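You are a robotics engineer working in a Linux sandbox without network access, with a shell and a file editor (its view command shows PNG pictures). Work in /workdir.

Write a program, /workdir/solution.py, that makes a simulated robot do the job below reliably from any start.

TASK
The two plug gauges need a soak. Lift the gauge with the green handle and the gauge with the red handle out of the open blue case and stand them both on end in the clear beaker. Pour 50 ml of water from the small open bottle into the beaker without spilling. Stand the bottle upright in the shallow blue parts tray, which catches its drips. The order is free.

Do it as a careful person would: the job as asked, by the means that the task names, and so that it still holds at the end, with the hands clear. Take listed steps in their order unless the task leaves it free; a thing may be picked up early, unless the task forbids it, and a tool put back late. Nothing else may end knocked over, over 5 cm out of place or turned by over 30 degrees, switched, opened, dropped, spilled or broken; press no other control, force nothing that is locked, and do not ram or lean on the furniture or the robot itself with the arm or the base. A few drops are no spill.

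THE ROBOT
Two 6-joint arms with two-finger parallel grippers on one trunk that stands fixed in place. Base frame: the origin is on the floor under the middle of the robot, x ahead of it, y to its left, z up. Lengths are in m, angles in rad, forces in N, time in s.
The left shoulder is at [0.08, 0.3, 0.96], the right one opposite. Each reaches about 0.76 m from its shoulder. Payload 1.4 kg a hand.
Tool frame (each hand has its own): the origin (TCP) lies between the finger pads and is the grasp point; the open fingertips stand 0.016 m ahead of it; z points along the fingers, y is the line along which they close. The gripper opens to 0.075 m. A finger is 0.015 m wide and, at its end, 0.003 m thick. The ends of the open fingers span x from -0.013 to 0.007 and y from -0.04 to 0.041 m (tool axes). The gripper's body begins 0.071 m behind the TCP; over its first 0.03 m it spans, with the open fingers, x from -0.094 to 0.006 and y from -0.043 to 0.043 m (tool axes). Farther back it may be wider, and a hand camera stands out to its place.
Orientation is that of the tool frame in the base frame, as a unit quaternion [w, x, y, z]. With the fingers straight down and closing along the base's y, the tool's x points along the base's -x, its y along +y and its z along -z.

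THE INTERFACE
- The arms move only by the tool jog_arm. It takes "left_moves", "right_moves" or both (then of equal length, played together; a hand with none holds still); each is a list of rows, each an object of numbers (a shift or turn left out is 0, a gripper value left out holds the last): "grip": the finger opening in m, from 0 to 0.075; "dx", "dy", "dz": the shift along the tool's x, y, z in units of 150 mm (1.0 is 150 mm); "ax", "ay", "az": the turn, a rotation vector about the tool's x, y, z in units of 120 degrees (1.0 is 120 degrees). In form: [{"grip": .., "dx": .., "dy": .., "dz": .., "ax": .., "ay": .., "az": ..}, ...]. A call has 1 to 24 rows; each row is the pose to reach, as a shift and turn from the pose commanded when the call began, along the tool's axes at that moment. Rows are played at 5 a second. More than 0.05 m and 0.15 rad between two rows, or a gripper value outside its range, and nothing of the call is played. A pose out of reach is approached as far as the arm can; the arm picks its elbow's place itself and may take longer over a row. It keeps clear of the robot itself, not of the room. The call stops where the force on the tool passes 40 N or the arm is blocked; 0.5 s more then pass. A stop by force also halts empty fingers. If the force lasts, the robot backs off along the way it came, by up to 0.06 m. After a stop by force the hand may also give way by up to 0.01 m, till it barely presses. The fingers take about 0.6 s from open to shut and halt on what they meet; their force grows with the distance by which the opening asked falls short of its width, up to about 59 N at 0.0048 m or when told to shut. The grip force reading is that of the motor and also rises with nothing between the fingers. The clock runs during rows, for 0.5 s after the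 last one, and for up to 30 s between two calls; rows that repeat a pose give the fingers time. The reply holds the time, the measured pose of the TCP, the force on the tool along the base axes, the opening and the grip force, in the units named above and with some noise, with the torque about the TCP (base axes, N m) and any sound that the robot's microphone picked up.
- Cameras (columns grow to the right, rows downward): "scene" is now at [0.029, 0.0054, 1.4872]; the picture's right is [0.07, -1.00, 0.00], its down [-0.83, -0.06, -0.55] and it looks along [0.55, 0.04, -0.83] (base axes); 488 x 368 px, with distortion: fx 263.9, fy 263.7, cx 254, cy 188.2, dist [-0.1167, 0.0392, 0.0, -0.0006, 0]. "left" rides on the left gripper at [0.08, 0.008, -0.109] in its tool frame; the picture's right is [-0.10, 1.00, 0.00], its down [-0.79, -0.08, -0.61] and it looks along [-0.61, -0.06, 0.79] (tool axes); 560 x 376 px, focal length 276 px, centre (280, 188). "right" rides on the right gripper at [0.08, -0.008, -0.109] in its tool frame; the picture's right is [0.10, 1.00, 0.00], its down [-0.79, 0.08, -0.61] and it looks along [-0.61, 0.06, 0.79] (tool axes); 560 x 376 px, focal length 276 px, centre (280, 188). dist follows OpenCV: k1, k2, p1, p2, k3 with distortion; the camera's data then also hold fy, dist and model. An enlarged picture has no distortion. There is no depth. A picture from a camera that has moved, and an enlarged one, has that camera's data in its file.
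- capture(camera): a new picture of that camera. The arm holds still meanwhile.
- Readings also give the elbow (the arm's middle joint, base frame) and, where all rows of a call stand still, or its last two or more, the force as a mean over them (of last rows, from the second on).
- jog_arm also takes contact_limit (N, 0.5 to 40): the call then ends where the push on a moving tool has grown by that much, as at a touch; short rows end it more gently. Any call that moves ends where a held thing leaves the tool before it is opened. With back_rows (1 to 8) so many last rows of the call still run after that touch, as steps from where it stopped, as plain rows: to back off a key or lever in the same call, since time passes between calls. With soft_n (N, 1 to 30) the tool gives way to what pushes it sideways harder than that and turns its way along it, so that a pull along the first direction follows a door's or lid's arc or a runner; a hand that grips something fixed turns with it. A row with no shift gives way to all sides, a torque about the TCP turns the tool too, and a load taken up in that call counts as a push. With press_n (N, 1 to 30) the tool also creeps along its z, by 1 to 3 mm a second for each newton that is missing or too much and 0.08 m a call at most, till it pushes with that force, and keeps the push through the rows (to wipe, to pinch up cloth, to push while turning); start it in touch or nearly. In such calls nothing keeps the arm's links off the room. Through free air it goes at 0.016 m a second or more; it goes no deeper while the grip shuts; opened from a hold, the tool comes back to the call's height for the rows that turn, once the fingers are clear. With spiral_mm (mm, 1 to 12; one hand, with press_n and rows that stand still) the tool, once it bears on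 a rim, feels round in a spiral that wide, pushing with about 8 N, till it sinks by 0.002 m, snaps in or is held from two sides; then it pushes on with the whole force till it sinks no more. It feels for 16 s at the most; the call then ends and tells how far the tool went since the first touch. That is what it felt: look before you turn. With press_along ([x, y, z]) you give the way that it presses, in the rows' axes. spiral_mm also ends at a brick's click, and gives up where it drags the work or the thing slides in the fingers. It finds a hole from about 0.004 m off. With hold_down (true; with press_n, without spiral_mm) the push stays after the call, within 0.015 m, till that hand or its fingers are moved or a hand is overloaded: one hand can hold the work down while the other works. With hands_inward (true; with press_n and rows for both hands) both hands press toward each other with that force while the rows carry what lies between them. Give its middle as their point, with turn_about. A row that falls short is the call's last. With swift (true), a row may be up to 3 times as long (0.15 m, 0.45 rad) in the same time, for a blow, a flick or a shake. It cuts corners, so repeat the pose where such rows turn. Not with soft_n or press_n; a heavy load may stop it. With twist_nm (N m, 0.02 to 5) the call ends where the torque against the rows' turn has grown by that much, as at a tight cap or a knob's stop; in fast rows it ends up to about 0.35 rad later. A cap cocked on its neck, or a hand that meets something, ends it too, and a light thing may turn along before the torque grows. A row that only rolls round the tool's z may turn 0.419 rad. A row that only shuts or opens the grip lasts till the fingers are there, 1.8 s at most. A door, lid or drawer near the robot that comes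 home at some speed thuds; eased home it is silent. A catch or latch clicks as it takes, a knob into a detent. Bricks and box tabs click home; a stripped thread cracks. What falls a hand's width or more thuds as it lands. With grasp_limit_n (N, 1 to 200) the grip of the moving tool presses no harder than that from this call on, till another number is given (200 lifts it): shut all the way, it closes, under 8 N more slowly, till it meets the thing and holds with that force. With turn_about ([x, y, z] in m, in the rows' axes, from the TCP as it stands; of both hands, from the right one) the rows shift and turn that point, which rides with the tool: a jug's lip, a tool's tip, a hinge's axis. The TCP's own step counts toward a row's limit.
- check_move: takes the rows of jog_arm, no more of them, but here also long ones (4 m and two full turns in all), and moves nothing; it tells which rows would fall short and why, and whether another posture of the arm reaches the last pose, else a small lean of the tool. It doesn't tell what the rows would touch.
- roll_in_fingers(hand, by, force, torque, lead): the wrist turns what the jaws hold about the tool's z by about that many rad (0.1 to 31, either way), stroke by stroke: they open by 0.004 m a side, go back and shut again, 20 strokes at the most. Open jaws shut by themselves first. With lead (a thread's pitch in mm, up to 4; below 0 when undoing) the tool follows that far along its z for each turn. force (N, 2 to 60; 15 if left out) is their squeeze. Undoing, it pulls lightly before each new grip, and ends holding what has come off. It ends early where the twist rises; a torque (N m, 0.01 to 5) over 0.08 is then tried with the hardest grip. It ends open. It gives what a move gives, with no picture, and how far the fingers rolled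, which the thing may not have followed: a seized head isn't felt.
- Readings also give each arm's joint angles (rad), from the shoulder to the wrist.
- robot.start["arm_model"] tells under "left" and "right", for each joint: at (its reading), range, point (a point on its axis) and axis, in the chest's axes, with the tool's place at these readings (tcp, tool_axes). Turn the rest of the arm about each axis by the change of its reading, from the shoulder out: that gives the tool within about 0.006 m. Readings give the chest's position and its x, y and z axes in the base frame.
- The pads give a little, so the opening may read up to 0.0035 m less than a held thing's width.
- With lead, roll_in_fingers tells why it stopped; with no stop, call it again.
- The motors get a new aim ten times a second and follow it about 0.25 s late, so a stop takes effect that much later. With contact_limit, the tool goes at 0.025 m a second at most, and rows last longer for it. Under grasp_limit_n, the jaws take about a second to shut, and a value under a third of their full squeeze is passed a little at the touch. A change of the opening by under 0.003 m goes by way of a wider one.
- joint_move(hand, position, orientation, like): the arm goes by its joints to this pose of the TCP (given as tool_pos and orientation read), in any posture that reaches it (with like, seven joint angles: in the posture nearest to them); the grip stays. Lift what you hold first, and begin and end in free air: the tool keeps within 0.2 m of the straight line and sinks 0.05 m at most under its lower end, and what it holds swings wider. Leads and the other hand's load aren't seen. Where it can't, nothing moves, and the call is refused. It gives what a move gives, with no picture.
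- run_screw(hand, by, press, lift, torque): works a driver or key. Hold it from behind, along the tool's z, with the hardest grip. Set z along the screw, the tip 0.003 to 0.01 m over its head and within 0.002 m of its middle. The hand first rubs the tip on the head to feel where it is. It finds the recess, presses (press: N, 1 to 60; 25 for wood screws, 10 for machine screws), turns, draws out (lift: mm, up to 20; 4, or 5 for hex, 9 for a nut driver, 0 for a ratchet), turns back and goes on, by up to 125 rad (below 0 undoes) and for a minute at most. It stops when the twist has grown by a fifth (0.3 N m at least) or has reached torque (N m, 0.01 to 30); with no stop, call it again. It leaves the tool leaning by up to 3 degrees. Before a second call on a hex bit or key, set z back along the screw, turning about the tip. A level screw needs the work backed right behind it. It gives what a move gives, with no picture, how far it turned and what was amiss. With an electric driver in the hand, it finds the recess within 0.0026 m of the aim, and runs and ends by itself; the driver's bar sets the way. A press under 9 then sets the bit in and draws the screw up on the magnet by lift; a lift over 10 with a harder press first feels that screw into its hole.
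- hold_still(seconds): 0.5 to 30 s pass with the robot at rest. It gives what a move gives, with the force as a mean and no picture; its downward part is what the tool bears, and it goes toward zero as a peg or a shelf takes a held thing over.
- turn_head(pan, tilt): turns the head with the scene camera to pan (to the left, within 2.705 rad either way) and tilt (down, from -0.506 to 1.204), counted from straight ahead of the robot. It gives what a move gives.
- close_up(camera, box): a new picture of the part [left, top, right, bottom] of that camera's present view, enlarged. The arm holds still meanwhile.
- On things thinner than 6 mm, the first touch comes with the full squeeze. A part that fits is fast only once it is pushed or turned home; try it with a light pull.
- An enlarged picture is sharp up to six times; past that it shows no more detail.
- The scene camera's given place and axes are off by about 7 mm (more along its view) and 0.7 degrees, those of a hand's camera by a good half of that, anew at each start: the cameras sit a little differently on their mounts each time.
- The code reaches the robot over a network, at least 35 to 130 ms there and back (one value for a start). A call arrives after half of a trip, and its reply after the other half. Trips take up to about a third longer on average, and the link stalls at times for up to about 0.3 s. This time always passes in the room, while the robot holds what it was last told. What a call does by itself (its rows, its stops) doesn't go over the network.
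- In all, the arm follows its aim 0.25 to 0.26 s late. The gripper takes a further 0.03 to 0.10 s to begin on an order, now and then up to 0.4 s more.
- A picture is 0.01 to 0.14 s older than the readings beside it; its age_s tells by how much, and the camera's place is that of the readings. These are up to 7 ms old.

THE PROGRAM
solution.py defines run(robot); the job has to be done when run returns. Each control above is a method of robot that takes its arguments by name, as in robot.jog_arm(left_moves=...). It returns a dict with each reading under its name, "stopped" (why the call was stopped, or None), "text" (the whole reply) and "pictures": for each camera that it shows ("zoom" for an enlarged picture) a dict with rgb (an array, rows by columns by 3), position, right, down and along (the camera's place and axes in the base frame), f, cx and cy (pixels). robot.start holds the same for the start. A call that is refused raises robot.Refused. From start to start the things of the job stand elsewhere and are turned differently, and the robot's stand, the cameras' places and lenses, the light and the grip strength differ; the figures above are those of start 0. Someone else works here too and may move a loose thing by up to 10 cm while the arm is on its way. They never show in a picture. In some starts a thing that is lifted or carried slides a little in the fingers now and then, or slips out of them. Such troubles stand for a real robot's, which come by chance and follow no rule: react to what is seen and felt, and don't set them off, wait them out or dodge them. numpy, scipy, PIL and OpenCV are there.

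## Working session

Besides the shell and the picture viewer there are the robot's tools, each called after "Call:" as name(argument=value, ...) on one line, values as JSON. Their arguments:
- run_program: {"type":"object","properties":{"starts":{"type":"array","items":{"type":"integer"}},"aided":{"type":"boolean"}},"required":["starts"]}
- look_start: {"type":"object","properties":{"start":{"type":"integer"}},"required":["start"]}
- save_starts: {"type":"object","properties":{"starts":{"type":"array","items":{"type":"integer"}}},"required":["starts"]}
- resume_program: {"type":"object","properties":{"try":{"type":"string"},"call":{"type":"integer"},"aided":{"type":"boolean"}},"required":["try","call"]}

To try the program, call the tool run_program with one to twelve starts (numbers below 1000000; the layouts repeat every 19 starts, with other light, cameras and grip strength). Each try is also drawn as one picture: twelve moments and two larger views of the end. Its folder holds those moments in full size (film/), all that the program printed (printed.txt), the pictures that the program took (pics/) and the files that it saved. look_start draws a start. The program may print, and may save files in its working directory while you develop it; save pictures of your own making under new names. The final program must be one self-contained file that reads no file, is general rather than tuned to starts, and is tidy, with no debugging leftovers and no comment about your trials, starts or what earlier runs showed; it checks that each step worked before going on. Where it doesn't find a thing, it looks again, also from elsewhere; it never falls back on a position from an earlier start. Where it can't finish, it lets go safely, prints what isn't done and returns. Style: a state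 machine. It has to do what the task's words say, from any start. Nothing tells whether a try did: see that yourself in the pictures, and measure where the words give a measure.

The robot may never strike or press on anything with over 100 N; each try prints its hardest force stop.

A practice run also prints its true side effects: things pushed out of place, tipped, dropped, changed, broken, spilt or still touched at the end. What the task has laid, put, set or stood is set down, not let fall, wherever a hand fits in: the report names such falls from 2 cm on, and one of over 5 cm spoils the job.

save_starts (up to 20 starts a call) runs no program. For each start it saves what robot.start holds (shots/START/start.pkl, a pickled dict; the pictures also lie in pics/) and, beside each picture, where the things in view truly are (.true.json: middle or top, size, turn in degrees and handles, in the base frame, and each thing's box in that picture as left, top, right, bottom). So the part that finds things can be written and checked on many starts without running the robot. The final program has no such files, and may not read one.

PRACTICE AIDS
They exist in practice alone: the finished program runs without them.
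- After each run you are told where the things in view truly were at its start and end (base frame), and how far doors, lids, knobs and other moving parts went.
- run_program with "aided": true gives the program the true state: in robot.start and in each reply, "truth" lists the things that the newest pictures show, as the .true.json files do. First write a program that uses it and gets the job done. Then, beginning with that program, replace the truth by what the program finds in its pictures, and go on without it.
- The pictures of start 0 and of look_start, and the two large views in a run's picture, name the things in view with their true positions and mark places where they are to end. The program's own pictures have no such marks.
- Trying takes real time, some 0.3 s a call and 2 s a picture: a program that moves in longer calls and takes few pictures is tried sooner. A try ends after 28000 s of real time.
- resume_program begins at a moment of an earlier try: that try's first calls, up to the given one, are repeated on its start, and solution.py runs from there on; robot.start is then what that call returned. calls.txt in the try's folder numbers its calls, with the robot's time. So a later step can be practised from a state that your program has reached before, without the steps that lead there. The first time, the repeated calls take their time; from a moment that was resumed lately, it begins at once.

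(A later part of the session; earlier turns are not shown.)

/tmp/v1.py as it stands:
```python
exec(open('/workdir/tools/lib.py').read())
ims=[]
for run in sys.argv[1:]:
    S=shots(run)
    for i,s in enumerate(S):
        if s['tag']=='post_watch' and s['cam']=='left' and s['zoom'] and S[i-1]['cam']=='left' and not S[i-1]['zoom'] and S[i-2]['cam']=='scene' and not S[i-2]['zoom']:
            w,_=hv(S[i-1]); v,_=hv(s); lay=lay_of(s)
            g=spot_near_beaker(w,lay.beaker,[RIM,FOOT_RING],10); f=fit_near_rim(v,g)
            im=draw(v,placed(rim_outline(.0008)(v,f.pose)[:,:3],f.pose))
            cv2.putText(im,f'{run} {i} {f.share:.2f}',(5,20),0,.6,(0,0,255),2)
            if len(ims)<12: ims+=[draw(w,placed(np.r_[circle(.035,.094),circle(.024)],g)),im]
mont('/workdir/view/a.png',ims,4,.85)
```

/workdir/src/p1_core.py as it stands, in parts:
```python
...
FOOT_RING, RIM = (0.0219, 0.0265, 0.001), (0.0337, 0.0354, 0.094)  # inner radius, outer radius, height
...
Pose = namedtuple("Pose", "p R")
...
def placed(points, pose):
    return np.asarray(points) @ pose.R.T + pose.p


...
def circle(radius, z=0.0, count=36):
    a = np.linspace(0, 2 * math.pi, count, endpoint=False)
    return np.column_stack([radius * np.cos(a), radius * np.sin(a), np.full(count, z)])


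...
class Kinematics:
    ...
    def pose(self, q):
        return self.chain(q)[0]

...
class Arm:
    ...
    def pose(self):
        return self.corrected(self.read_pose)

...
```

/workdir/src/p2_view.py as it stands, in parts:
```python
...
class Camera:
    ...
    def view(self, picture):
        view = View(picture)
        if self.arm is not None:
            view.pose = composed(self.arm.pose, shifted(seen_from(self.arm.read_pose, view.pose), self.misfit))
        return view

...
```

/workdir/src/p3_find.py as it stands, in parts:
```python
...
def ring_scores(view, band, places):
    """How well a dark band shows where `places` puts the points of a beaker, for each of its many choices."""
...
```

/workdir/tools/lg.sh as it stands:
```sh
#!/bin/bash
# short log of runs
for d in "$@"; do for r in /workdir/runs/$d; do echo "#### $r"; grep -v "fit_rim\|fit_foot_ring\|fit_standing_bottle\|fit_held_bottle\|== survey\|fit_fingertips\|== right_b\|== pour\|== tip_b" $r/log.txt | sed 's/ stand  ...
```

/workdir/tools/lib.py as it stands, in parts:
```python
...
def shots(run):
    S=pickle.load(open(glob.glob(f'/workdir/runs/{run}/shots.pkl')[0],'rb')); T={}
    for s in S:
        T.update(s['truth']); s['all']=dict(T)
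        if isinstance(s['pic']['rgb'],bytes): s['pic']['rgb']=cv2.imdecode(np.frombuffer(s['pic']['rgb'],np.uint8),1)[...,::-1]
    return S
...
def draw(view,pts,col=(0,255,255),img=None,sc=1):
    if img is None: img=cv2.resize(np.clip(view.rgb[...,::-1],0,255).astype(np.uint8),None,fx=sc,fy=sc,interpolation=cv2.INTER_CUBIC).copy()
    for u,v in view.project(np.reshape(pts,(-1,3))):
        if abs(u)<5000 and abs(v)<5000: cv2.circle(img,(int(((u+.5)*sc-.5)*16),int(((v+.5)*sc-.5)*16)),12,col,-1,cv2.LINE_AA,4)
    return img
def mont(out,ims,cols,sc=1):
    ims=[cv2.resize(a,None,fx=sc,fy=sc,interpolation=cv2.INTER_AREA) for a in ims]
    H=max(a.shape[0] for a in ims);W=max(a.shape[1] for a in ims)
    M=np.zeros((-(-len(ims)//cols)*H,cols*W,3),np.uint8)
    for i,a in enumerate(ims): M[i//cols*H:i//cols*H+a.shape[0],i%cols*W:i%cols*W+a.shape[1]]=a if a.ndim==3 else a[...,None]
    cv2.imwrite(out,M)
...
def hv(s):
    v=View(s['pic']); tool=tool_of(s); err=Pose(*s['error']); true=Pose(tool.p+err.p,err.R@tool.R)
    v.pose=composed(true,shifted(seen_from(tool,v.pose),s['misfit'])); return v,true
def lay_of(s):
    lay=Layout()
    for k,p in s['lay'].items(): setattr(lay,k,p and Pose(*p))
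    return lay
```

Call:
run_program(starts=[7,2,13,3], aided=true)

```text
start 7: the program ran to its end; ended at 406 s after 307 calls; force stops 0; side effects: plug gauge green was dragged, not carried; picture: runs/025_start7/film.png
truly, at the start (base frame, m): green plug gauge middle [0.541, -0.15, 0.89], turned 180.0 degrees; sample beaker middle [0.514, 0.028, 0.927], turned -173.0 degrees; red plug gauge middle [0.491, -0.15, 0.89], turned 180.0 degrees; small water bottle middle [0.608, 0.267, 0.95], turned -166.0 degrees; parts tray top [0.435, 0.218, 0.884], turned 84.0 degrees; blue parts tray middle [0.435, 0.218, 0.889], turned 84.0 degrees; water bottle cap middle [0.45, 0.45, 0.887], turned -180.0 degrees; gauge case catch middle [0.449, -0.128, 0.905], slid to 0.022 (shut 0.0, open 0.022); blue gauge case middle [0.519, -0.15, 0.894], turned -180.0 degrees; gauge case lid middle [0.606, -0.151, 0.971], turned to 105.0 degrees (shut 0.0, open 105.0); belt speed dial middle [0.545, 0.59, 0.946], turned to 0.0 degrees (shut -90.0, open 90.0)
truly, at the end (base frame, m): green plug gauge middle [0.479, -0.165, 0.89], turned 171.0 degrees; sample beaker middle [0.514, 0.028, 0.927], turned -173.0 degrees; red plug gauge middle [0.521, 0.038, 0.924], turned 99.0 degrees; small water bottle middle [0.44, 0.227, 0.954], turned 165.0 degrees; parts tray top [0.435, 0.218, 0.884], turned 84.0 degrees; belt emergency stop middle [0.455, 0.59, 0.961], slid to 0.0 (shut 0.0, open 0.008); water bottle cap middle [0.45, 0.45, 0.887], turned -180.0 degrees; belt speed dial middle [0.545, 0.59, 0.946], turned to 0.0 degrees (shut -90.0, open 90.0); blue parts tray middle [0.435, 0.218, 0.889], turned 84.0 degrees; right lane switch middle [0.545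, 0.685, 0.943], turned to 0.0 degrees (shut -45.0, open 45.0); gauge case catch middle [0.447, -0.127, 0.905], slid to 0.022 (shut 0.0, open 0.022)
truly, parts that move: gauge case catch slides from 0 (shut) to 22 (open) mm: 22 at the start, 22 to 22 on the way, 22 at the end; gauge case lid turns from 0 (shut) to 105 (open) degrees: 105 at the start, 105 to 105 on the way, 105 at the end; belt speed dial turns from -90 (shut) to 90 (open) degrees: 0 at the start, 0 to 0 on the way, 0 at the end; right lane switch turns from -45 (shut) to 45 (open) degrees: 0 at the start, 0 to 0 on the way, 0 at the end; belt emergency stop slides from 0 (shut) to 8 (open) mm: 0 at the start, 0 to 0 on the way, 0 at the end
Setback in 'stand the red gauge': the right arm stopped short: stopped in row 4 (right hand): the held thing left the tool; the commanded pose is now the measured one
Setback in 'stand the green gauge': the gauge is not where it was
Setback in 'stand the green gauge': no way to the gauge is clear
Setback in 'stand the green gauge': no way to the gauge is clear
Setback in 'stand the green gauge': no way to the gauge is clear
Setback in 'stand the green gauge': no way to the gauge is clear
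Setback in 'stand the green gauge': no way to the gauge is clear
49 ml are in the beaker. Not done: stand the green gauge.

start 2: the program ran to its end; ended at 446 s after 326 calls; force stops 0; side effects: none; picture: runs/025_start2/film.png
truly, at the start (base frame, m): green plug gauge middle [0.541, -0.15, 0.89], turned 180.0 degrees; sample beaker middle [0.474, 0.017, 0.927], turned 145.0 degrees; red plug gauge middle [0.491, -0.15, 0.89], turned 180.0 degrees; small water bottle middle [0.596, 0.241, 0.95], turned -150.0 degrees; parts tray top [0.436, 0.249, 0.884], turned 21.0 degrees; blue parts tray middle [0.436, 0.249, 0.889], turned 21.0 degrees; water bottle cap middle [0.45, 0.45, 0.887], turned -180.0 degrees; gauge case catch middle [0.449, -0.128, 0.905], slid to 0.022 (shut 0.0, open 0.022); blue gauge case middle [0.519, -0.15, 0.894], turned -180.0 degrees; gauge case lid middle [0.606, -0.151, 0.971], turned to 105.0 degrees (shut 0.0, open 105.0); belt speed dial middle [0.545, 0.59, 0.946], turned to 0.0 degrees (shut -90.0, open 90.0)
truly, at the end (base frame, m): green plug gauge middle [0.471, 0.009, 0.924], turned 102.0 degrees; sample beaker middle [0.474, 0.017, 0.927], turned 145.0 degrees; red plug gauge middle [0.483, 0.026, 0.924], turned 102.0 degrees; small water bottle middle [0.439, 0.232, 0.954], turned 158.0 degrees; parts tray top [0.437, 0.249, 0.884], turned 21.0 degrees; water bottle cap middle [0.45, 0.45, 0.887], turned -180.0 degrees; belt emergency stop middle [0.455, 0.59, 0.961], slid to 0.0 (shut 0.0, open 0.008); blue parts tray middle [0.437, 0.249, 0.889], turned 21.0 degrees; belt speed dial middle [0.545, 0.59, 0.946], turned to 0.0 degrees (shut -90.0, open 90.0); right lane switch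 middle [0.545, 0.685, 0.943], turned to 0.0 degrees (shut -45.0, open 45.0); gauge case catch middle [0.452, -0.127, 0.905], slid to 0.022 (shut 0.0, open 0.022)
truly, parts that move: gauge case catch slides from 0 (shut) to 22 (open) mm: 22 at the start, 22 to 22 on the way, 22 at the end; gauge case lid turns from 0 (shut) to 105 (open) degrees: 105 at the start, 104.9 to 105 on the way, 104.9 at the end; belt speed dial turns from -90 (shut) to 90 (open) degrees: 0 at the start, 0 to 0 on the way, 0 at the end; belt emergency stop slides from 0 (shut) to 8 (open) mm: 0 at the start, 0 to 0 on the way, 0 at the end; right lane switch turns from -45 (shut) to 45 (open) degrees: 0 at the start, 0 to 0 on the way, 0 at the end; left lane switch turns from -45 (shut) to 45 (open) degrees: 0 at the start, 0 to 0 on the way, 0 at the end
48 ml are in the beaker. The job is done.

start 13: the program ran to its end; ended at 569 s after 417 calls; force stops 0; side effects: none; picture: runs/025_start13/film.png
truly, at the start (base frame, m): green plug gauge middle [0.541, -0.1, 0.89], turned 180.0 degrees; sample beaker middle [0.601, 0.108, 0.927], turned -99.0 degrees; red plug gauge middle [0.491, -0.1, 0.89], turned 180.0 degrees; small water bottle middle [0.605, 0.271, 0.95], turned -53.0 degrees; parts tray top [0.458, 0.126, 0.884], turned -163.0 degrees; blue parts tray middle [0.458, 0.126, 0.889], turned -163.0 degrees; water bottle cap middle [0.45, 0.5, 0.887], turned -180.0 degrees; gauge case catch middle [0.449, -0.078, 0.905], slid to 0.022 (shut 0.0, open 0.022); blue gauge case middle [0.519, -0.1, 0.894], turned -180.0 degrees; gauge case lid middle [0.606, -0.101, 0.971], turned to 105.0 degrees (shut 0.0, open 105.0); belt emergency stop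 middle [0.455, 0.64, 0.961], slid to 0.0 (shut 0.0, open 0.008); belt speed dial middle [0.545, 0.64, 0.946], turned to 0.0 degrees (shut -90.0, open 90.0)
truly, at the end (base frame, m): green plug gauge middle [0.437, -0.256, 0.886], turned 11.0 degrees; sample beaker middle [0.601, 0.108, 0.927], turned -99.0 degrees; red plug gauge middle [0.609, 0.118, 0.924], turned 112.0 degrees; small water bottle middle [0.454, 0.134, 0.954], turned -111.0 degrees; parts tray top [0.459, 0.126, 0.884], turned -162.0 degrees; water bottle cap middle [0.45, 0.5, 0.887], turned -180.0 degrees; belt emergency stop middle [0.455, 0.64, 0.961], slid to 0.0 (shut 0.0, open 0.008); belt speed dial middle [0.545, 0.64, 0.946], turned to 0.0 degrees (shut -90.0, open 90.0); right lane switch middle [0.545, 0.735, 0.943], turned to 0.0 degrees (shut -45.0, open 45.0)
truly, parts that move: gauge case catch slides from 0 (shut) to 22 (open) mm: 22 at the start, 22 to 22 on the way, 22 at the end; gauge case lid turns from 0 (shut) to 105 (open) degrees: 105 at the start, 105 to 105 on the way, 105 at the end; belt emergency stop slides from 0 (shut) to 8 (open) mm: 0 at the start, 0 to 0 on the way, 0 at the end; belt speed dial turns from -90 (shut) to 90 (open) degrees: 0 at the start, 0 to 0 on the way, 0 at the end; right lane switch turns from -45 (shut) to 45 (open) degrees: 0 at the start, 0 to 0 on the way, 0 at the end
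Setback in 'stand the green gauge': the gauge is not where it was
Setback in 'stand the green gauge': the hand's camera does not see the beaker where it was
Setback in 'stand the green gauge': the hand's camera does not see the beaker where it was
Setback in 'stand the green gauge': the hand's camera does not see the beaker where it was
Setback in 'stand the green gauge': the hand's camera does not see the beaker where it was
Setback in 'stand the green gauge': the hand's camera does not see the beaker where it was
50 ml are in the beaker. Not done: stand the green gauge.

start 3: the program ran to its end; ended at 433 s after 325 calls; force stops 0; side effects: none; picture: runs/025_start3/film.png
truly, at the start (base frame, m): green plug gauge middle [0.491, -0.1, 0.89], turned 180.0 degrees; sample beaker middle [0.418, 0.053, 0.927], turned 96.0 degrees; red plug gauge middle [0.441, -0.1, 0.89], turned 180.0 degrees; small water bottle middle [0.49, 0.295, 0.95], turned 18.0 degrees; parts tray top [0.38, 0.24, 0.884], turned -90.0 degrees; blue parts tray middle [0.38, 0.24, 0.889], turned -90.0 degrees; water bottle cap middle [0.4, 0.5, 0.887], turned -180.0 degrees; gauge case catch middle [0.399, -0.078, 0.905], slid to 0.022 (shut 0.0, open 0.022)
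truly, at the end (base frame, m): green plug gauge middle [0.414, 0.048, 0.924], turned 99.0 degrees; sample beaker middle [0.418, 0.053, 0.927], turned 96.0 degrees; red plug gauge middle [0.428, 0.064, 0.924], turned 97.0 degrees; small water bottle middle [0.378, 0.241, 0.954], turned -13.0 degrees; parts tray top [0.38, 0.24, 0.884], turned -90.0 degrees; water bottle cap middle [0.4, 0.5, 0.887], turned -180.0 degrees; belt emergency stop middle [0.405, 0.64, 0.961], slid to 0.0 (shut 0.0, open 0.008); blue parts tray middle [0.38, 0.24, 0.889], turned -90.0 degrees; belt speed dial middle [0.495, 0.64, 0.946], turned to 0.0 degrees (shut -90.0, open 90.0); right lane switch middle [0.495, 0.735, 0.943], turned to 0.0 degrees (shut -45.0, open 45.0)
truly, parts that move: gauge case catch slides from 0 (shut) to 22 (open) mm: 22 at the start, 22 to 22 on the way, 22 at the end; gauge case lid turns from 0 (shut) to 105 (open) degrees: 105 at the start, 105 to 105 on the way, 105 at the end; belt emergency stop slides from 0 (shut) to 8 (open) mm: 0 at the start, 0 to 0 on the way, 0 at the end; belt speed dial turns from -90 (shut) to 90 (open) degrees: 0 at the start, 0 to 0 on the way, 0 at the end; right lane switch turns from -45 (shut) to 45 (open) degrees: 0 at the start, 0 to 0 on the way, 0 at the end
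Setback in 'stand the green gauge': the hand's camera does not see the beaker where it was
49 ml are in the beaker. The job is done.
```

```bash
cd /workdir; W=170 tools/lg.sh 025_start7 | sed -n '8,200p' | grep -v "set_gap\|creep"
```

```text
[8 19s] == grip_bottle pour
[8 19s] plan_bottle_grip -32/24
[10 28s] fit_near_bottle [-13.4 -15.1 -14. ] [ 0.0733 -0.0507  0.996 ]
[11 30s] fit_near_bottle [-18.2 -11.1  -3.2] [ 0.0069 -0.0194  0.9998]
[12 32s] fit_near_bottle [0.6 0.2 1.3] [-0.0078 -0.0133  0.9999]
[12 37s] squeeze left 0.0471 short [2.1 0.4 4. ]
[13 40s] plan_pour -105 38 [170.  132.2  94.4  71.9  39.6  31.8  25.1  25.1] stream 15.8
[17 50s] fit_near_foot 0.91 el 52
[17 50s] learn_error [15.4  2.4 -1.9] [0.1 0.3 0. ] scene off [15.6  4.2  0. ]
[55 136s] inspect_beaker ml 49.1 
[55 136s] == stand_bottle bottle
[59 152s] lower_till_touch True at [0.454  0.229  0.9673] lag -2.2 pressing [3.4 0.4 4.7] steps [ 3.   2.4  3.   3.4  2.6 -0.3 -0. ]
[64 162s] inspect_beaker ml 49.1 
[64 162s] == seek_gauge red
[66 162s] fit_lying_gauge [ 0.5048 -0.1359] 0.97 est-true [13.8 14.1 -0. ]
[66 162s] plan_slant 34
[66 162s] == grip_gauge red
[68 176s] fit_near_gauge [-14.2   2.5   6.2] -89.1
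[69 180s] fit_near_gauge [-0.4  0.4  4.5] -88.9
[69 188s] lower_till_touch True at [ 0.491  -0.1526  0.9039] lag -0.4 pressing [0.5 0.8 7.1] steps [3.3 1.5 2.3 0.3 0.1]
[69 189s] squeeze right 0.0139 short [3.2 1.5 7.3]
[70 191s] fit_held_gauge [ 1.8 -0.   2.1] 0.5deg 0.86 end [42.6 -2.3 18.5] slant -12 est-true [-18.   -2.1   5.1] lean 90 true tilt 29 z [0.914, 0.933] at [ -21.  -176.8]
[70 191s] == lay_gauge red
[71 200s] fit_held_gauge [ 0.6  0.  -0.8] 0.1deg 0.72 end [42.  -1.4 18.4] slant -12 est-true [-14.7  -1.3  -0.4] lean 92 true tilt 23 z [1.009, 1.031] at [ -73.  -315.8]
[72 212s] lower_till_touch True at [ 0.4416 -0.2795  0.8945] lag 0.0 pressing [0.5 1.8 7.2] steps [3.8 1.4 3.2 3.7 2.  2.1 0.2 0.4]
[72 215s] == grip_gauge red
[73 223s] fit_near_gauge [ 0.1 -4.1  8.1] 83.1
[73 231s] lower_till_touch True at [ 0.4349 -0.332   0.9002] lag 1.0 pressing [0.2 0.4 8.2] steps [3.3 3.3 0.7 0.3 0.1]
[73 233s] squeeze right 0.0138 short [2.4 1.1 7.7]
[73 235s] SETBACK the right arm stopped short: stopped in row 4 (right hand): the held thing left the tool; the commanded pose is now the measured one
[73 235s] == recover red
[77 241s] inspect_beaker ml 49.1 
[77 241s] == seek_gauge red
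[79 241s] fit_lying_gauge [ 0.4456 -0.2988] 0.93 est-true [  7.6 -10.8   0.5]
[79 241s] plan_slant 34
[79 241s] == grip_gauge red
[81 253s] fit_near_gauge [-10.4  -2.3   8. ] 79.9
[82 257s] fit_near_gauge [-0.4 -0.5  7.9] 79.8
[82 263s] lower_till_touch True at [ 0.4292 -0.3312  0.9001] lag -1.4 pressing [-0.1  0.9  5.2] steps [2.6 2.4 0.2 0.2]
[82 265s] squeeze right 0.0136 short [1.9 0.6 4.8]
[83 266s] fit_held_gauge [-1.1 -0.  -2.2] 0.8deg 0.88 end [-2.1 -1.8  8.2] slant 34 est-true [-18.7  -5.6   6.9] lean 90 true tilt 30 z [0.903, 0.923] at [ -74.  -316.8]
[83 266s] == post_watch red
[83 266s] plan_watch -62/56
[86 272s] fit_near_rim 0.53 el 26 rim off [ 0.4 -5.9 -5.2]
[86 272s] learn_error [9.3 9.5 7.4] [ 1.  -1.6  0. ] scene off [15.6  4.2  0. ]
[89 272s] == carry_gauge red
[89 272s] plan_gauge_stand 45/34 /34 /34 score 16.3 room 5.9 [] foot [16.  -0.1 12. ] lean 0
[89 282s] == aim_gauge red
[90 282s] fit_held_gauge [-2.2  0.   1.8] 0.2deg 0.81 end [-3.9  0.1  7. ] slant 34 est-true [-18.   -2.5  10.2] lean 1 true tilt 87 z [0.991, 1.072] at [27.  14.2]
[93 282s] cross_sights shares [np.float64(0.54), np.float64(1.0)] discord 0.9 lean [-0.4 -0.5]
[93 282s] sight_gauge 45/35 by 22.3 error [21.1  1.8 -6.3] [-0.1 -0.2  0. ] est-true [ 0.2 -1.8  1. ]
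[93 282s] plan_gauge_stand 45/34 /34 /34 score 17.7 room 6.8 [] foot [16.  -0.2 16. ] lean 0
[94 288s] fit_held_gauge [ 0.3 -0.  -0.5] 0.1deg 0.85 end [-3.7 -0.4  7.1] slant 34 est-true [3.  0.1 4.3] lean 1 true tilt 86 z [0.997, 1.079] at [ 8.  10.2]
[97 288s] cross_sights shares [np.float64(0.56), np.float64(0.94)] discord 1.1 lean [-2.2  0.1]
[97 288s] sight_gauge 46/35 by 5.8 error [17.8  0.3 -9.6] [ 0.9  1.3 -0. ] est-true [-1.3 -0.7  1. ]
[97 288s] plan_gauge_stand 45/34 /34 /34 score 17.9 room 6.0 [] foot [16.  -0.2 12. ] lean 0
[97 288s] == stand_gauge red
[100 294s] cross_sights shares [np.float64(0.6), np.float64(0.96)] discord 1.0 lean [-1.3 -0.9]
[100 294s] sight_gauge 45/36 by 2.4 error [ 19.6   0.5 -11.3] [ 0.8  1.4 -0. ] est-true [ 0.1 -0.2 -0.7]
[104 317s] find_standing_gauge red foot [ 9.7 10.1  4. ] top [ 9.7 10.1 84. ] lean 0 est-true [ 0.7 -0.2 -0. ] true tilt 90 z [0.884, 0.964] at [ 9.  10.2]
[104 317s] inspect_beaker ml 49.1 
[104 317s] == seek_gauge green
[106 317s] fit_lying_gauge [ 0.5552 -0.1361] 0.80 est-true [15.2 13.9 -0. ]
[106 317s] plan_slant 34
[106 317s] == grip_gauge green
[108 334s] fit_near_gauge None None
[108 334s] SETBACK the gauge is not where it was
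[108 334s] == recover green
[112 341s] find_standing_gauge red foot [ 9.7 10.1  4. ] top [ 9.7 10.1 84. ] lean 0 est-true [ 0.7 -0.2 -0. ] true tilt 90 z [0.884, 0.964] at [ 9.  10.2]
[112 341s] inspect_beaker ml 49.1 
[112 341s] == seek_gauge green
[114 341s] fit_lying_gauge [ 0.4948 -0.151 ] 0.62 est-true [15.8 14.  -0. ]
[114 341s] plan_slant 34
[114 341s] == grip_gauge green
[114 341s] SETBACK no way to the gauge is clear
[114 341s] == recover green
[118 350s] find_standing_gauge red foot [ 9.7 10.1  4. ] top [ 9.7 10.1 84. ] lean 0 est-true [ 0.7 -0.2 -0. ] true tilt 90 z [0.884, 0.964] at [ 9.  10.2]
[118 350s] inspect_beaker ml 49.1 
[118 350s] == seek_gauge green
[120 350s] fit_lying_gauge [ 0.4949 -0.151 ] 0.61 est-true [15.9 14.  -0. ]
[120 350s] plan_slant 34
[120 350s] == grip_gauge green
[120 350s] SETBACK no way to the gauge is clear
[120 350s] == recover green
[124 359s] find_standing_gauge red foot [ 9.7 10.1  4. ] top [ 9.7 10.1 84. ] lean 0 est-true [ 0.7 -0.2 -0. ] true tilt 90 z [0.884, 0.964] at [ 9.  10.2]
[124 359s] inspect_beaker ml 49.1 
[124 359s] == seek_gauge green
[126 359s] fit_lying_gauge [ 0.4949 -0.151 ] 0.64 est-true [15.9 14.  -0. ]
[126 359s] plan_slant 34
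[126 359s] == grip_gauge green
[126 359s] SETBACK no way to the gauge is clear
[126 359s] == recover green
[130 368s] find_standing_gauge red foot [ 9.7 10.1  4. ] top [ 9.7 10.1 84. ] lean 0 est-true [ 0.7 -0.2 -0. ] true tilt 90 z [0.884, 0.964] at [ 9.  10.2]
[130 368s] inspect_beaker ml 49.1 
[130 368s] == seek_gauge green
[132 368s] fit_lying_gauge [ 0.4949 -0.1506] 0.66 est-true [15.9 14.4 -0. ]
[132 368s] plan_slant 34
[132 368s] == grip_gauge green
[132 368s] SETBACK no way to the gauge is clear
[132 368s] == recover green
[136 377s] find_standing_gauge red foot [ 9.7 10.1  4. ] top [ 9.7 10.1 84. ] lean 0 est-true [ 0.7 -0.2 -0. ] true tilt 90 z [0.884, 0.964] at [ 9.  10.2]
[136 377s] inspect_beaker ml 49.1 
[136 377s] == seek_gauge green
[138 377s] fit_lying_gauge [ 0.4949 -0.1506] 0.68 est-true [15.9 14.4 -0. ]
[138 377s] plan_slant 34
[138 377s] == grip_gauge green
[138 377s] SETBACK no way to the gauge is clear
[138 377s] == recover green
[142 387s] find_standing_gauge red foot [ 9.7 10.1  4. ] top [ 9.7 10.1 84. ] lean 0 est-true [ 0.7 -0.2 -0. ] true tilt 90 z [0.884, 0.964] at [ 9.  10.2]
[142 387s] inspect_beaker ml 49.1 
[142 387s] == finish look round
[142 387s] side left 66.52780568928132
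```

```bash
cd /workdir && W=150 tools/lg.sh 025_start13 025_start3 025_start2 | grep "####\|fit_near_rim\|learn_error\|SETB\|sight_gauge\|cross_s\|plan_watch\|find_standing"; python /tmp/v1.py 025_start13 025_start3
```

```text
#### /workdir/runs/025_start13
[17 50s] learn_error [ 9.9 -3.1 11.7] [-0.6 -3.1  0. ] scene off [14.   0.8  0. ]
[77 238s] plan_watch -55/50
[80 244s] fit_near_rim 0.57 el 18 rim off [-2.5  3.3  3.7]
[80 244s] learn_error [16.5  4.5 -0.1] [ 1.1 -3.8  0. ] scene off [15.4  1.   0. ]
[87 254s] cross_sights shares [np.float64(0.62), np.float64(0.84)] discord 1.6 lean [ 7.7 10.1]
[87 254s] sight_gauge 50/9 by 17.5 error [15.5 -3.2 -2.2] [ 1.  -2.  -0.2] est-true [-2.7 -0.9  3.6]
[91 259s] cross_sights shares [np.float64(0.65), np.float64(0.9)] discord 1.5 lean [7.  8.4]
[91 259s] sight_gauge 50/11 by 5.6 error [17.6 -2.7 -7.1] [ 0.6 -2.5 -0.3] est-true [ 0.   0.1 -0.8]
[94 264s] cross_sights shares [np.float64(0.74), np.float64(0.96)] discord 0.9 lean [2.9 3.4]
[94 264s] sight_gauge 50/18 by 0.9 error [17.8 -3.3 -7.1] [ 0.5 -2.8 -0.4] est-true [ 0.3 -0.1 -1.7]
[104 287s] find_standing_gauge red foot [ 8.3 11.3  4. ] top [ 8.3 11.3 84. ] lean 0 est-true [-0.  -0.7 -0. ] true tilt 90 z [0.884, 0.964] at [ 8.3 
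[108 312s] SETBACK the gauge is not where it was
[118 319s] find_standing_gauge red foot [ 8.3 11.3  4. ] top [ 8.3 11.3 84. ] lean 0 est-true [-0.  -0.7 -0. ] true tilt 90 z [0.884, 0.964] at [ 8.3 
[128 404s] plan_watch -55/50
[131 409s] fit_near_rim 0.27 el 16 rim off [-4.9 12.3  2.8]
[131 409s] learn_error [ 19.    6.5 -30.5] [ 6.7 -1.8  0. ] scene off [13.8  0.8  0. ]
[131 409s] SETBACK the hand's camera does not see the beaker where it was
[143 421s] find_standing_gauge red foot [ 8.3 11.3  4. ] top [ 8.3 11.3 84. ] lean 0 est-true [-0.  -0.7 -0. ] true tilt 90 z [0.884, 0.964] at [ 8.3 
[143 421s] plan_watch -55/50
[146 442s] fit_near_rim 0.28 el 20 rim off [-5.   5.7  1.3]
[146 442s] learn_error [ 22.8   9.8 -13.5] [8.6 2.  0. ] scene off [14.9  0.8  0. ]
[146 442s] SETBACK the hand's camera does not see the beaker where it was
[156 449s] find_standing_gauge red foot [ 8.3 11.3  4. ] top [ 8.3 11.3 84. ] lean 0 est-true [-0.  -0.7 -0. ] true tilt 90 z [0.884, 0.964] at [ 8.3 
[156 449s] plan_watch -55/50
[159 468s] fit_near_rim 0.29 el 21 rim off [ 2.3  2.5 -1.1]
[159 468s] learn_error [23.8 12.2  1.8] [ 6.7 -0.9  0. ] scene off [13.8  0.8  0. ]
[159 468s] SETBACK the hand's camera does not see the beaker where it was
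[169 475s] find_standing_gauge red foot [ 8.3 11.3  4. ] top [ 8.3 11.3 84. ] lean 0 est-true [-0.  -0.7 -0. ] true tilt 90 z [0.884, 0.964] at [ 8.3 
[169 475s] plan_watch -55/50
[172 494s] fit_near_rim 0.26 el 18 rim off [-1.3  4.2  0.3]
[172 494s] learn_error [26.5 14.5 -9.9] [ 3.7 -1.   0. ] scene off [13.8  0.8  0. ]
[172 494s] SETBACK the hand's camera does not see the beaker where it was
[182 501s] find_standing_gauge red foot [ 8.3 11.3  4. ] top [ 8.3 11.3 84. ] lean 0 est-true [-0.  -0.7 -0. ] true tilt 90 z [0.884, 0.964] at [ 8.3 
[182 501s] plan_watch -55/50
[185 524s] fit_near_rim 0.29 el 18 rim off [  4.4 -12.5  -4. ]
[185 524s] learn_error [26.4 33.7 -4.2] [2.  2.6 0. ] scene off [13.7  0.8  0. ]
[185 524s] SETBACK the hand's camera does not see the beaker where it was
[195 531s] find_standing_gauge red foot [ 8.3 11.3  4. ] top [ 8.3 11.3 84. ] lean 0 est-true [-0.  -0.7 -0. ] true tilt 90 z [0.884, 0.964] at [ 8.3 
#### /workdir/runs/025_start3
[16 49s] learn_error [ 0.5  0.6 -9.3] [-1.4  1.6  0. ] scene off [-3.5 -0.2  0. ]
[75 234s] plan_watch -58/56
[78 240s] fit_near_rim 0.61 el 23 rim off [-1.7  2.6 -2.4]
[78 240s] learn_error [ 1.6  1.5 -5.7] [-0.8  0.5  0. ] scene off [-3.5 -0.1  0. ]
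[85 250s] cross_sights shares [np.float64(0.53), np.float64(0.53)] discord 2.8 lean [-0.6  2.2]
[85 250s] sight_gauge 49/33 by 5.1 error [-3.   0.7 -2.9] [ 2.6 -0.2 -0. ] est-true [ 0.1 -0.6  2.4]
[89 254s] cross_sights shares [np.float64(0.49), np.float64(0.59)] discord 0.7 lean [ 1.1 -0.9]
[89 254s] sight_gauge 47/34 by 6.8 error [-2.5  0.6 -9.4] [ 2.6 -2.   0. ] est-true [ 2.  -0.9 -3. ]
[92 259s] cross_sights shares [np.float64(0.51), np.float64(0.57)] discord 0.3 lean [-3.9  0.2]
[92 259s] sight_gauge 50/36 by 1.4 error [-0.3  0.1 -8.3] [ 3.3  1.1 -0.1] est-true [ 1.1 -0.4 -1.9]
[96 282s] find_standing_gauge red foot [13.4  8.8  4. ] top [13.4  8.8 84. ] lean 0 est-true [ 3.2 -0.2 -0. ] true tilt 90 z [0.884, 0.964] at [10.2  
[105 349s] plan_watch -58/56
[108 355s] fit_near_rim 0.17 el 24 rim off [-2.1  6.5  0.9]
[108 355s] learn_error [  3.7   2.7 -20.1] [8.2 2.7 0. ] scene off [-3.5 -0.1  0. ]
[108 355s] SETBACK the hand's camera does not see the beaker where it was
[112 368s] find_standing_gauge red foot [13.4  8.8  4. ] top [13.4  8.8 84. ] lean 0 est-true [ 3.2 -0.2 -0. ] true tilt 90 z [0.884, 0.964] at [10.2 
[112 368s] plan_watch -58/56
[115 377s] fit_near_rim 0.64 el 25 rim off [-2.7  1.9  3.4]
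[115 377s] learn_error [ 3.5 -5.   2.5] [1.6 1.1 0. ] scene off [-3.5 -0.1  0. ]
[122 384s] cross_sights shares [np.float64(0.43), np.float64(0.82)] discord 1.4 lean [-2.3  1.8]
[122 384s] sight_gauge 50/34 by 5.3 error [-0.9  0.2 -4.4] [ 4.6  0.1 -0.1] est-true [ 0.1 -0.9 -0.7]
[125 391s] cross_sights shares [np.float64(0.43), np.float64(0.8)] discord 1.0 lean [-0.4 -0.2]
[125 391s] sight_gauge 48/34 by 3.0 error [-2.9 -0.5 -6.5] [ 4.7  0.1 -0.1] est-true [-0.1 -0.1 -0.9]
[129 413s] find_standing_gauge red foot [13.4  8.8  4. ] top [13.4  8.8 84. ] lean 0 est-true [ 3.2 -0.2 -0. ] true tilt 90 z [0.884, 0.964] at [10.2 
[129 413s] find_standing_gauge green foot [-2.3 -7.7  4. ] top [-2.3 -7.7 84. ] lean 0 est-true [ 1.5 -0.7 -0. ] true tilt 90 z [0.884, 0.964] at [-3.
#### /workdir/runs/025_start2
[17 54s] learn_error [ 0.2 -1.4 -3.9] [4.7 2.5 0. ] scene off [-1.3 -5.7  0. ]
[79 253s] plan_watch -64/56
[82 259s] fit_near_rim 0.50 el 24 rim off [-12.   17.    5.8]
[82 259s] learn_error [ 10.8 -11.5 -18.6] [0.6 4.8 0. ] scene off [-1.3 -5.6  0. ]
[89 269s] cross_sights shares [np.float64(0.48), np.float64(0.43)] discord 0.0 lean [-2.   1.5]
[89 269s] sight_gauge 44/34 by 6.5 error [-0.5 -6.8 -4.3] [ 2.2  1.2 -0. ] est-true [-3.4  0.1  1.2]
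[93 274s] cross_sights shares [np.float64(0.52), np.float64(0.57)] discord 2.9 lean [ 1.4 -0.9]
[93 274s] sight_gauge 41/34 by 5.7 error [-0.4 -7.1 -9.7] [ 1.8 -1.   0. ] est-true [-1.2 -0.2 -3.9]
[96 279s] cross_sights shares [np.float64(0.54), np.float64(0.61)] discord 2.0 lean [-0.1 -2.5]
[96 279s] sight_gauge 41/36 by 1.4 error [-2.2 -4.7 -8.5] [-0.3 -1.9  0.1] est-true [-0.8 -0.7 -2.2]
[100 303s] find_standing_gauge red foot [9.8 6.9 4. ] top [ 9.8  6.9 84. ] lean 0 est-true [-0.8 -0.9 -0. ] true tilt 90 z [0.884, 0.964] at [10.6  7.
[109 380s] plan_watch -64/56
[112 386s] fit_near_rim 0.57 el 27 rim off [-2.3  6.4  4. ]
[112 386s] learn_error [ 9.1 -5.8 -0.5] [3.7 5.6 0. ] scene off [-1.3 -5.6  0. ]
[119 397s] cross_sights shares [np.float64(0.46), np.float64(0.84)] discord 0.0 lean [-0.2 -1.8]
[119 397s] sight_gauge 41/35 by 4.0 error [-1.  -5.9 -5.8] [-0.1 -2.1  0.1] est-true [-1.4 -0.7 -1.1]
[122 403s] cross_sights shares [np.float64(0.43), np.float64(0.94)] discord 0.3 lean [-2.4  1.4]
[122 403s] sight_gauge 44/35 by 1.8 error [-0.1 -5.8 -5.9] [ 1.6 -0.4  0. ] est-true [-1.1  0.2 -0.1]
[126 426s] find_standing_gauge red foot [11.   8.7  4. ] top [11.   8.7 84. ] lean 0 est-true [ 0.3  0.8 -0. ] true tilt 90 z [0.884, 0.964] at [10.6 
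[126 426s] find_standing_gauge green foot [-2.7 -9.6  4. ] top [-2.7 -9.6 84. ] lean 0 est-true [-1.4 -0.5 -0. ] true tilt 90 z [0.884, 0.964] at [-1.
```

View /workdir/view/a.png

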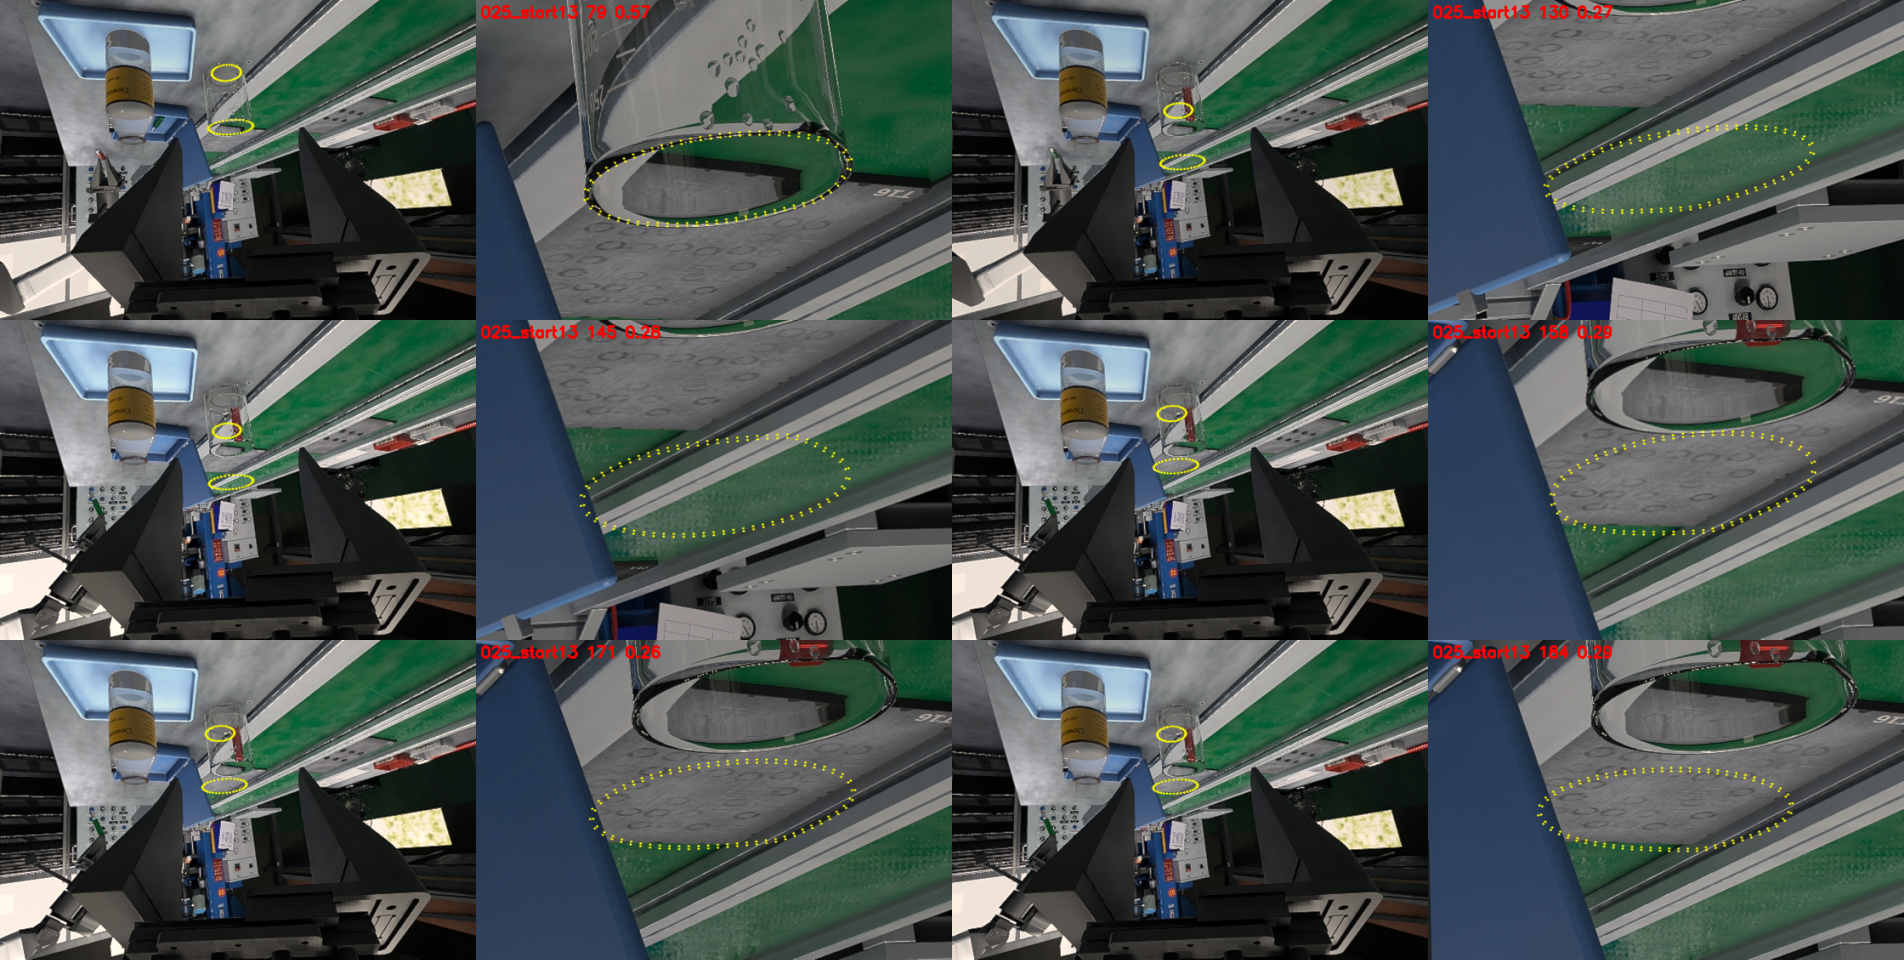

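```bash
cd /workdir && grep "fit_lying_gauge" runs/025_start13/log.txt; cat > /tmp/v8.py <<'EOF'
exec(open('/workdir/tools/lib.py').read())
def spots(view, guess, bands, degrees):
    angles = np.radians(np.linspace(-degrees, degrees, 111))
    swings = Rotation.from_rotvec([view.pose.R @ (a, b, 0) for a in angles for b in angles]).as_matrix()
    eye = view.pose.p
    scores = sum(ring_scores(view, band, lambda points: eye + (placed(points, guess) - eye) @ swings.transpose(0, 2, 1)) for band in bands).reshape(111,111)
    peaks=np.flatnonzero(scores==ndimage.maximum_filter(scores,11)); peaks=peaks[np.argsort(-scores.ravel()[peaks])][:4]
    return [(Pose(eye + swings[k] @ (guess.p - eye), swings[k] @ guess.R),scores.ravel()[k],np.degrees(angles[[k//111,k%111]]).round(1)) for k in peaks]
ims=[]
for run in ('025_start13','025_start3','025_start2','025_start7','024_start4'):
    S=shots(run); n=0
    for i,s in enumerate(S):
        if s['tag']=='post_watch' and s['cam']=='left' and s['zoom'] and S[i-1]['cam']=='left' and not S[i-1]['zoom'] and S[i-2]['cam']=='scene' and not S[i-2]['zoom'] and n<4:
            n+=1; w,_=hv(S[i-1]); lay=lay_of(s)
            r=spots(w,lay.beaker,[RIM],10); im=None
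            print(run,i,[(round(float(a[1]),3),a[2]) for a in r])
            for a,c in zip(r[::-1],[(255,0,0),(255,0,255),(0,0,255),(0,255,255)]): im=draw(w,placed(circle(.035,.094),a[0]),c,im,2)
            ims.append(im[60:460,300:760])
mont('/workdir/view/a.png',ims,4,1)
EOF
python /tmp/v8.py
```

```text
[69 161s] fit_lying_gauge [ 0.5054 -0.0912] 0.93 est-true [14.4  8.8 -0. ]
[106 287s] fit_lying_gauge [ 0.5581 -0.0907] 0.96 est-true [16.1  9.3 -0. ]
[120 319s] fit_lying_gauge [ 0.5114 -0.0579] 0.91 est-true [14.4  9.1 -0. ]
025_start13 79 [(0.055, array([ 0., -6.])), (0.054, array([ 0.7, -3.5])), (0.054, array([-0.9,  8.9])), (0.049, array([1.3, 4.2]))]
025_start13 130 [(0.069, array([ 0.7, -3.3])), (0.056, array([ 0. , -5.6])), (0.053, array([2.2, 3.1])), (0.052, array([-7.8,  1.8]))]
025_start13 145 [(0.062, array([ 0.7, -3.3])), (0.053, array([ 0. , -5.8])), (0.052, array([ 3.3, -5.3])), (0.047, array([-3.6, -5.3]))]
025_start13 158 [(0.062, array([ 0.7, -3.3])), (0.059, array([2.2, 3.1])), (0.052, array([1.1, 4.5])), (0.051, array([5.8, 2.7]))]
025_start3 77 [(0.065, array([-0.4, -7.5])), (0.065, array([ 3.5, -3.8])), (0.053, array([-0.9,  6.2])), (0.051, array([-8.7, -8. ]))]
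025_start3 107 [(0.071, array([ 3.3, -3.6])), (0.066, array([-0.4,  0. ])), (0.052, array([-5.5, -7.3])), (0.05, array([2. , 0.5]))]
025_start3 114 [(0.079, array([ 3.3, -3.6])), (0.071, array([-0.4,  0. ])), (0.047, array([-0.4, -7.3])), (0.047, array([-1.6,  5.1]))]
025_start2 81 [(0.075, array([-3.6, -5.6])), (0.073, array([-3.1,  0.4])), (0.068, array([-3.8,  4.2])), (0.06, array([8.2, 2. ]))]
025_start2 111 [(0.071, array([-2.9,  0.2])), (0.061, array([-0.5,  6.9])), (0.056, array([8.2, 2.2])), (0.056, array([-3.6, -5.8]))]
025_start7 85 [(0.082, array([ 1.3, -1.3])), (0.067, array([ -6., -10.])), (0.059, array([ 0. , -1.8])), (0.055, array([-3.5, -0.9]))]
024_start4 20 [(0.086, array([-2.5, -1.8])), (0.068, array([9.6, 6.2])), (0.068, array([5.6, 8.5])), (0.068, array([ 8.9, -0.7]))]
024_start4 51 [(0.075, array([5.6, 8.7])), (0.071, array([ 8.9, -0.7])), (0.068, array([-2.4,  7.5])), (0.068, array([-2.5, -1.8]))]
024_start4 67 [(0.079, array([-2.5, -1.5])), (0.078, array([-2.5,  7.3])), (0.068, array([5.6, 8.7])), (0.067, array([ 8.9, -0.7]))]
```

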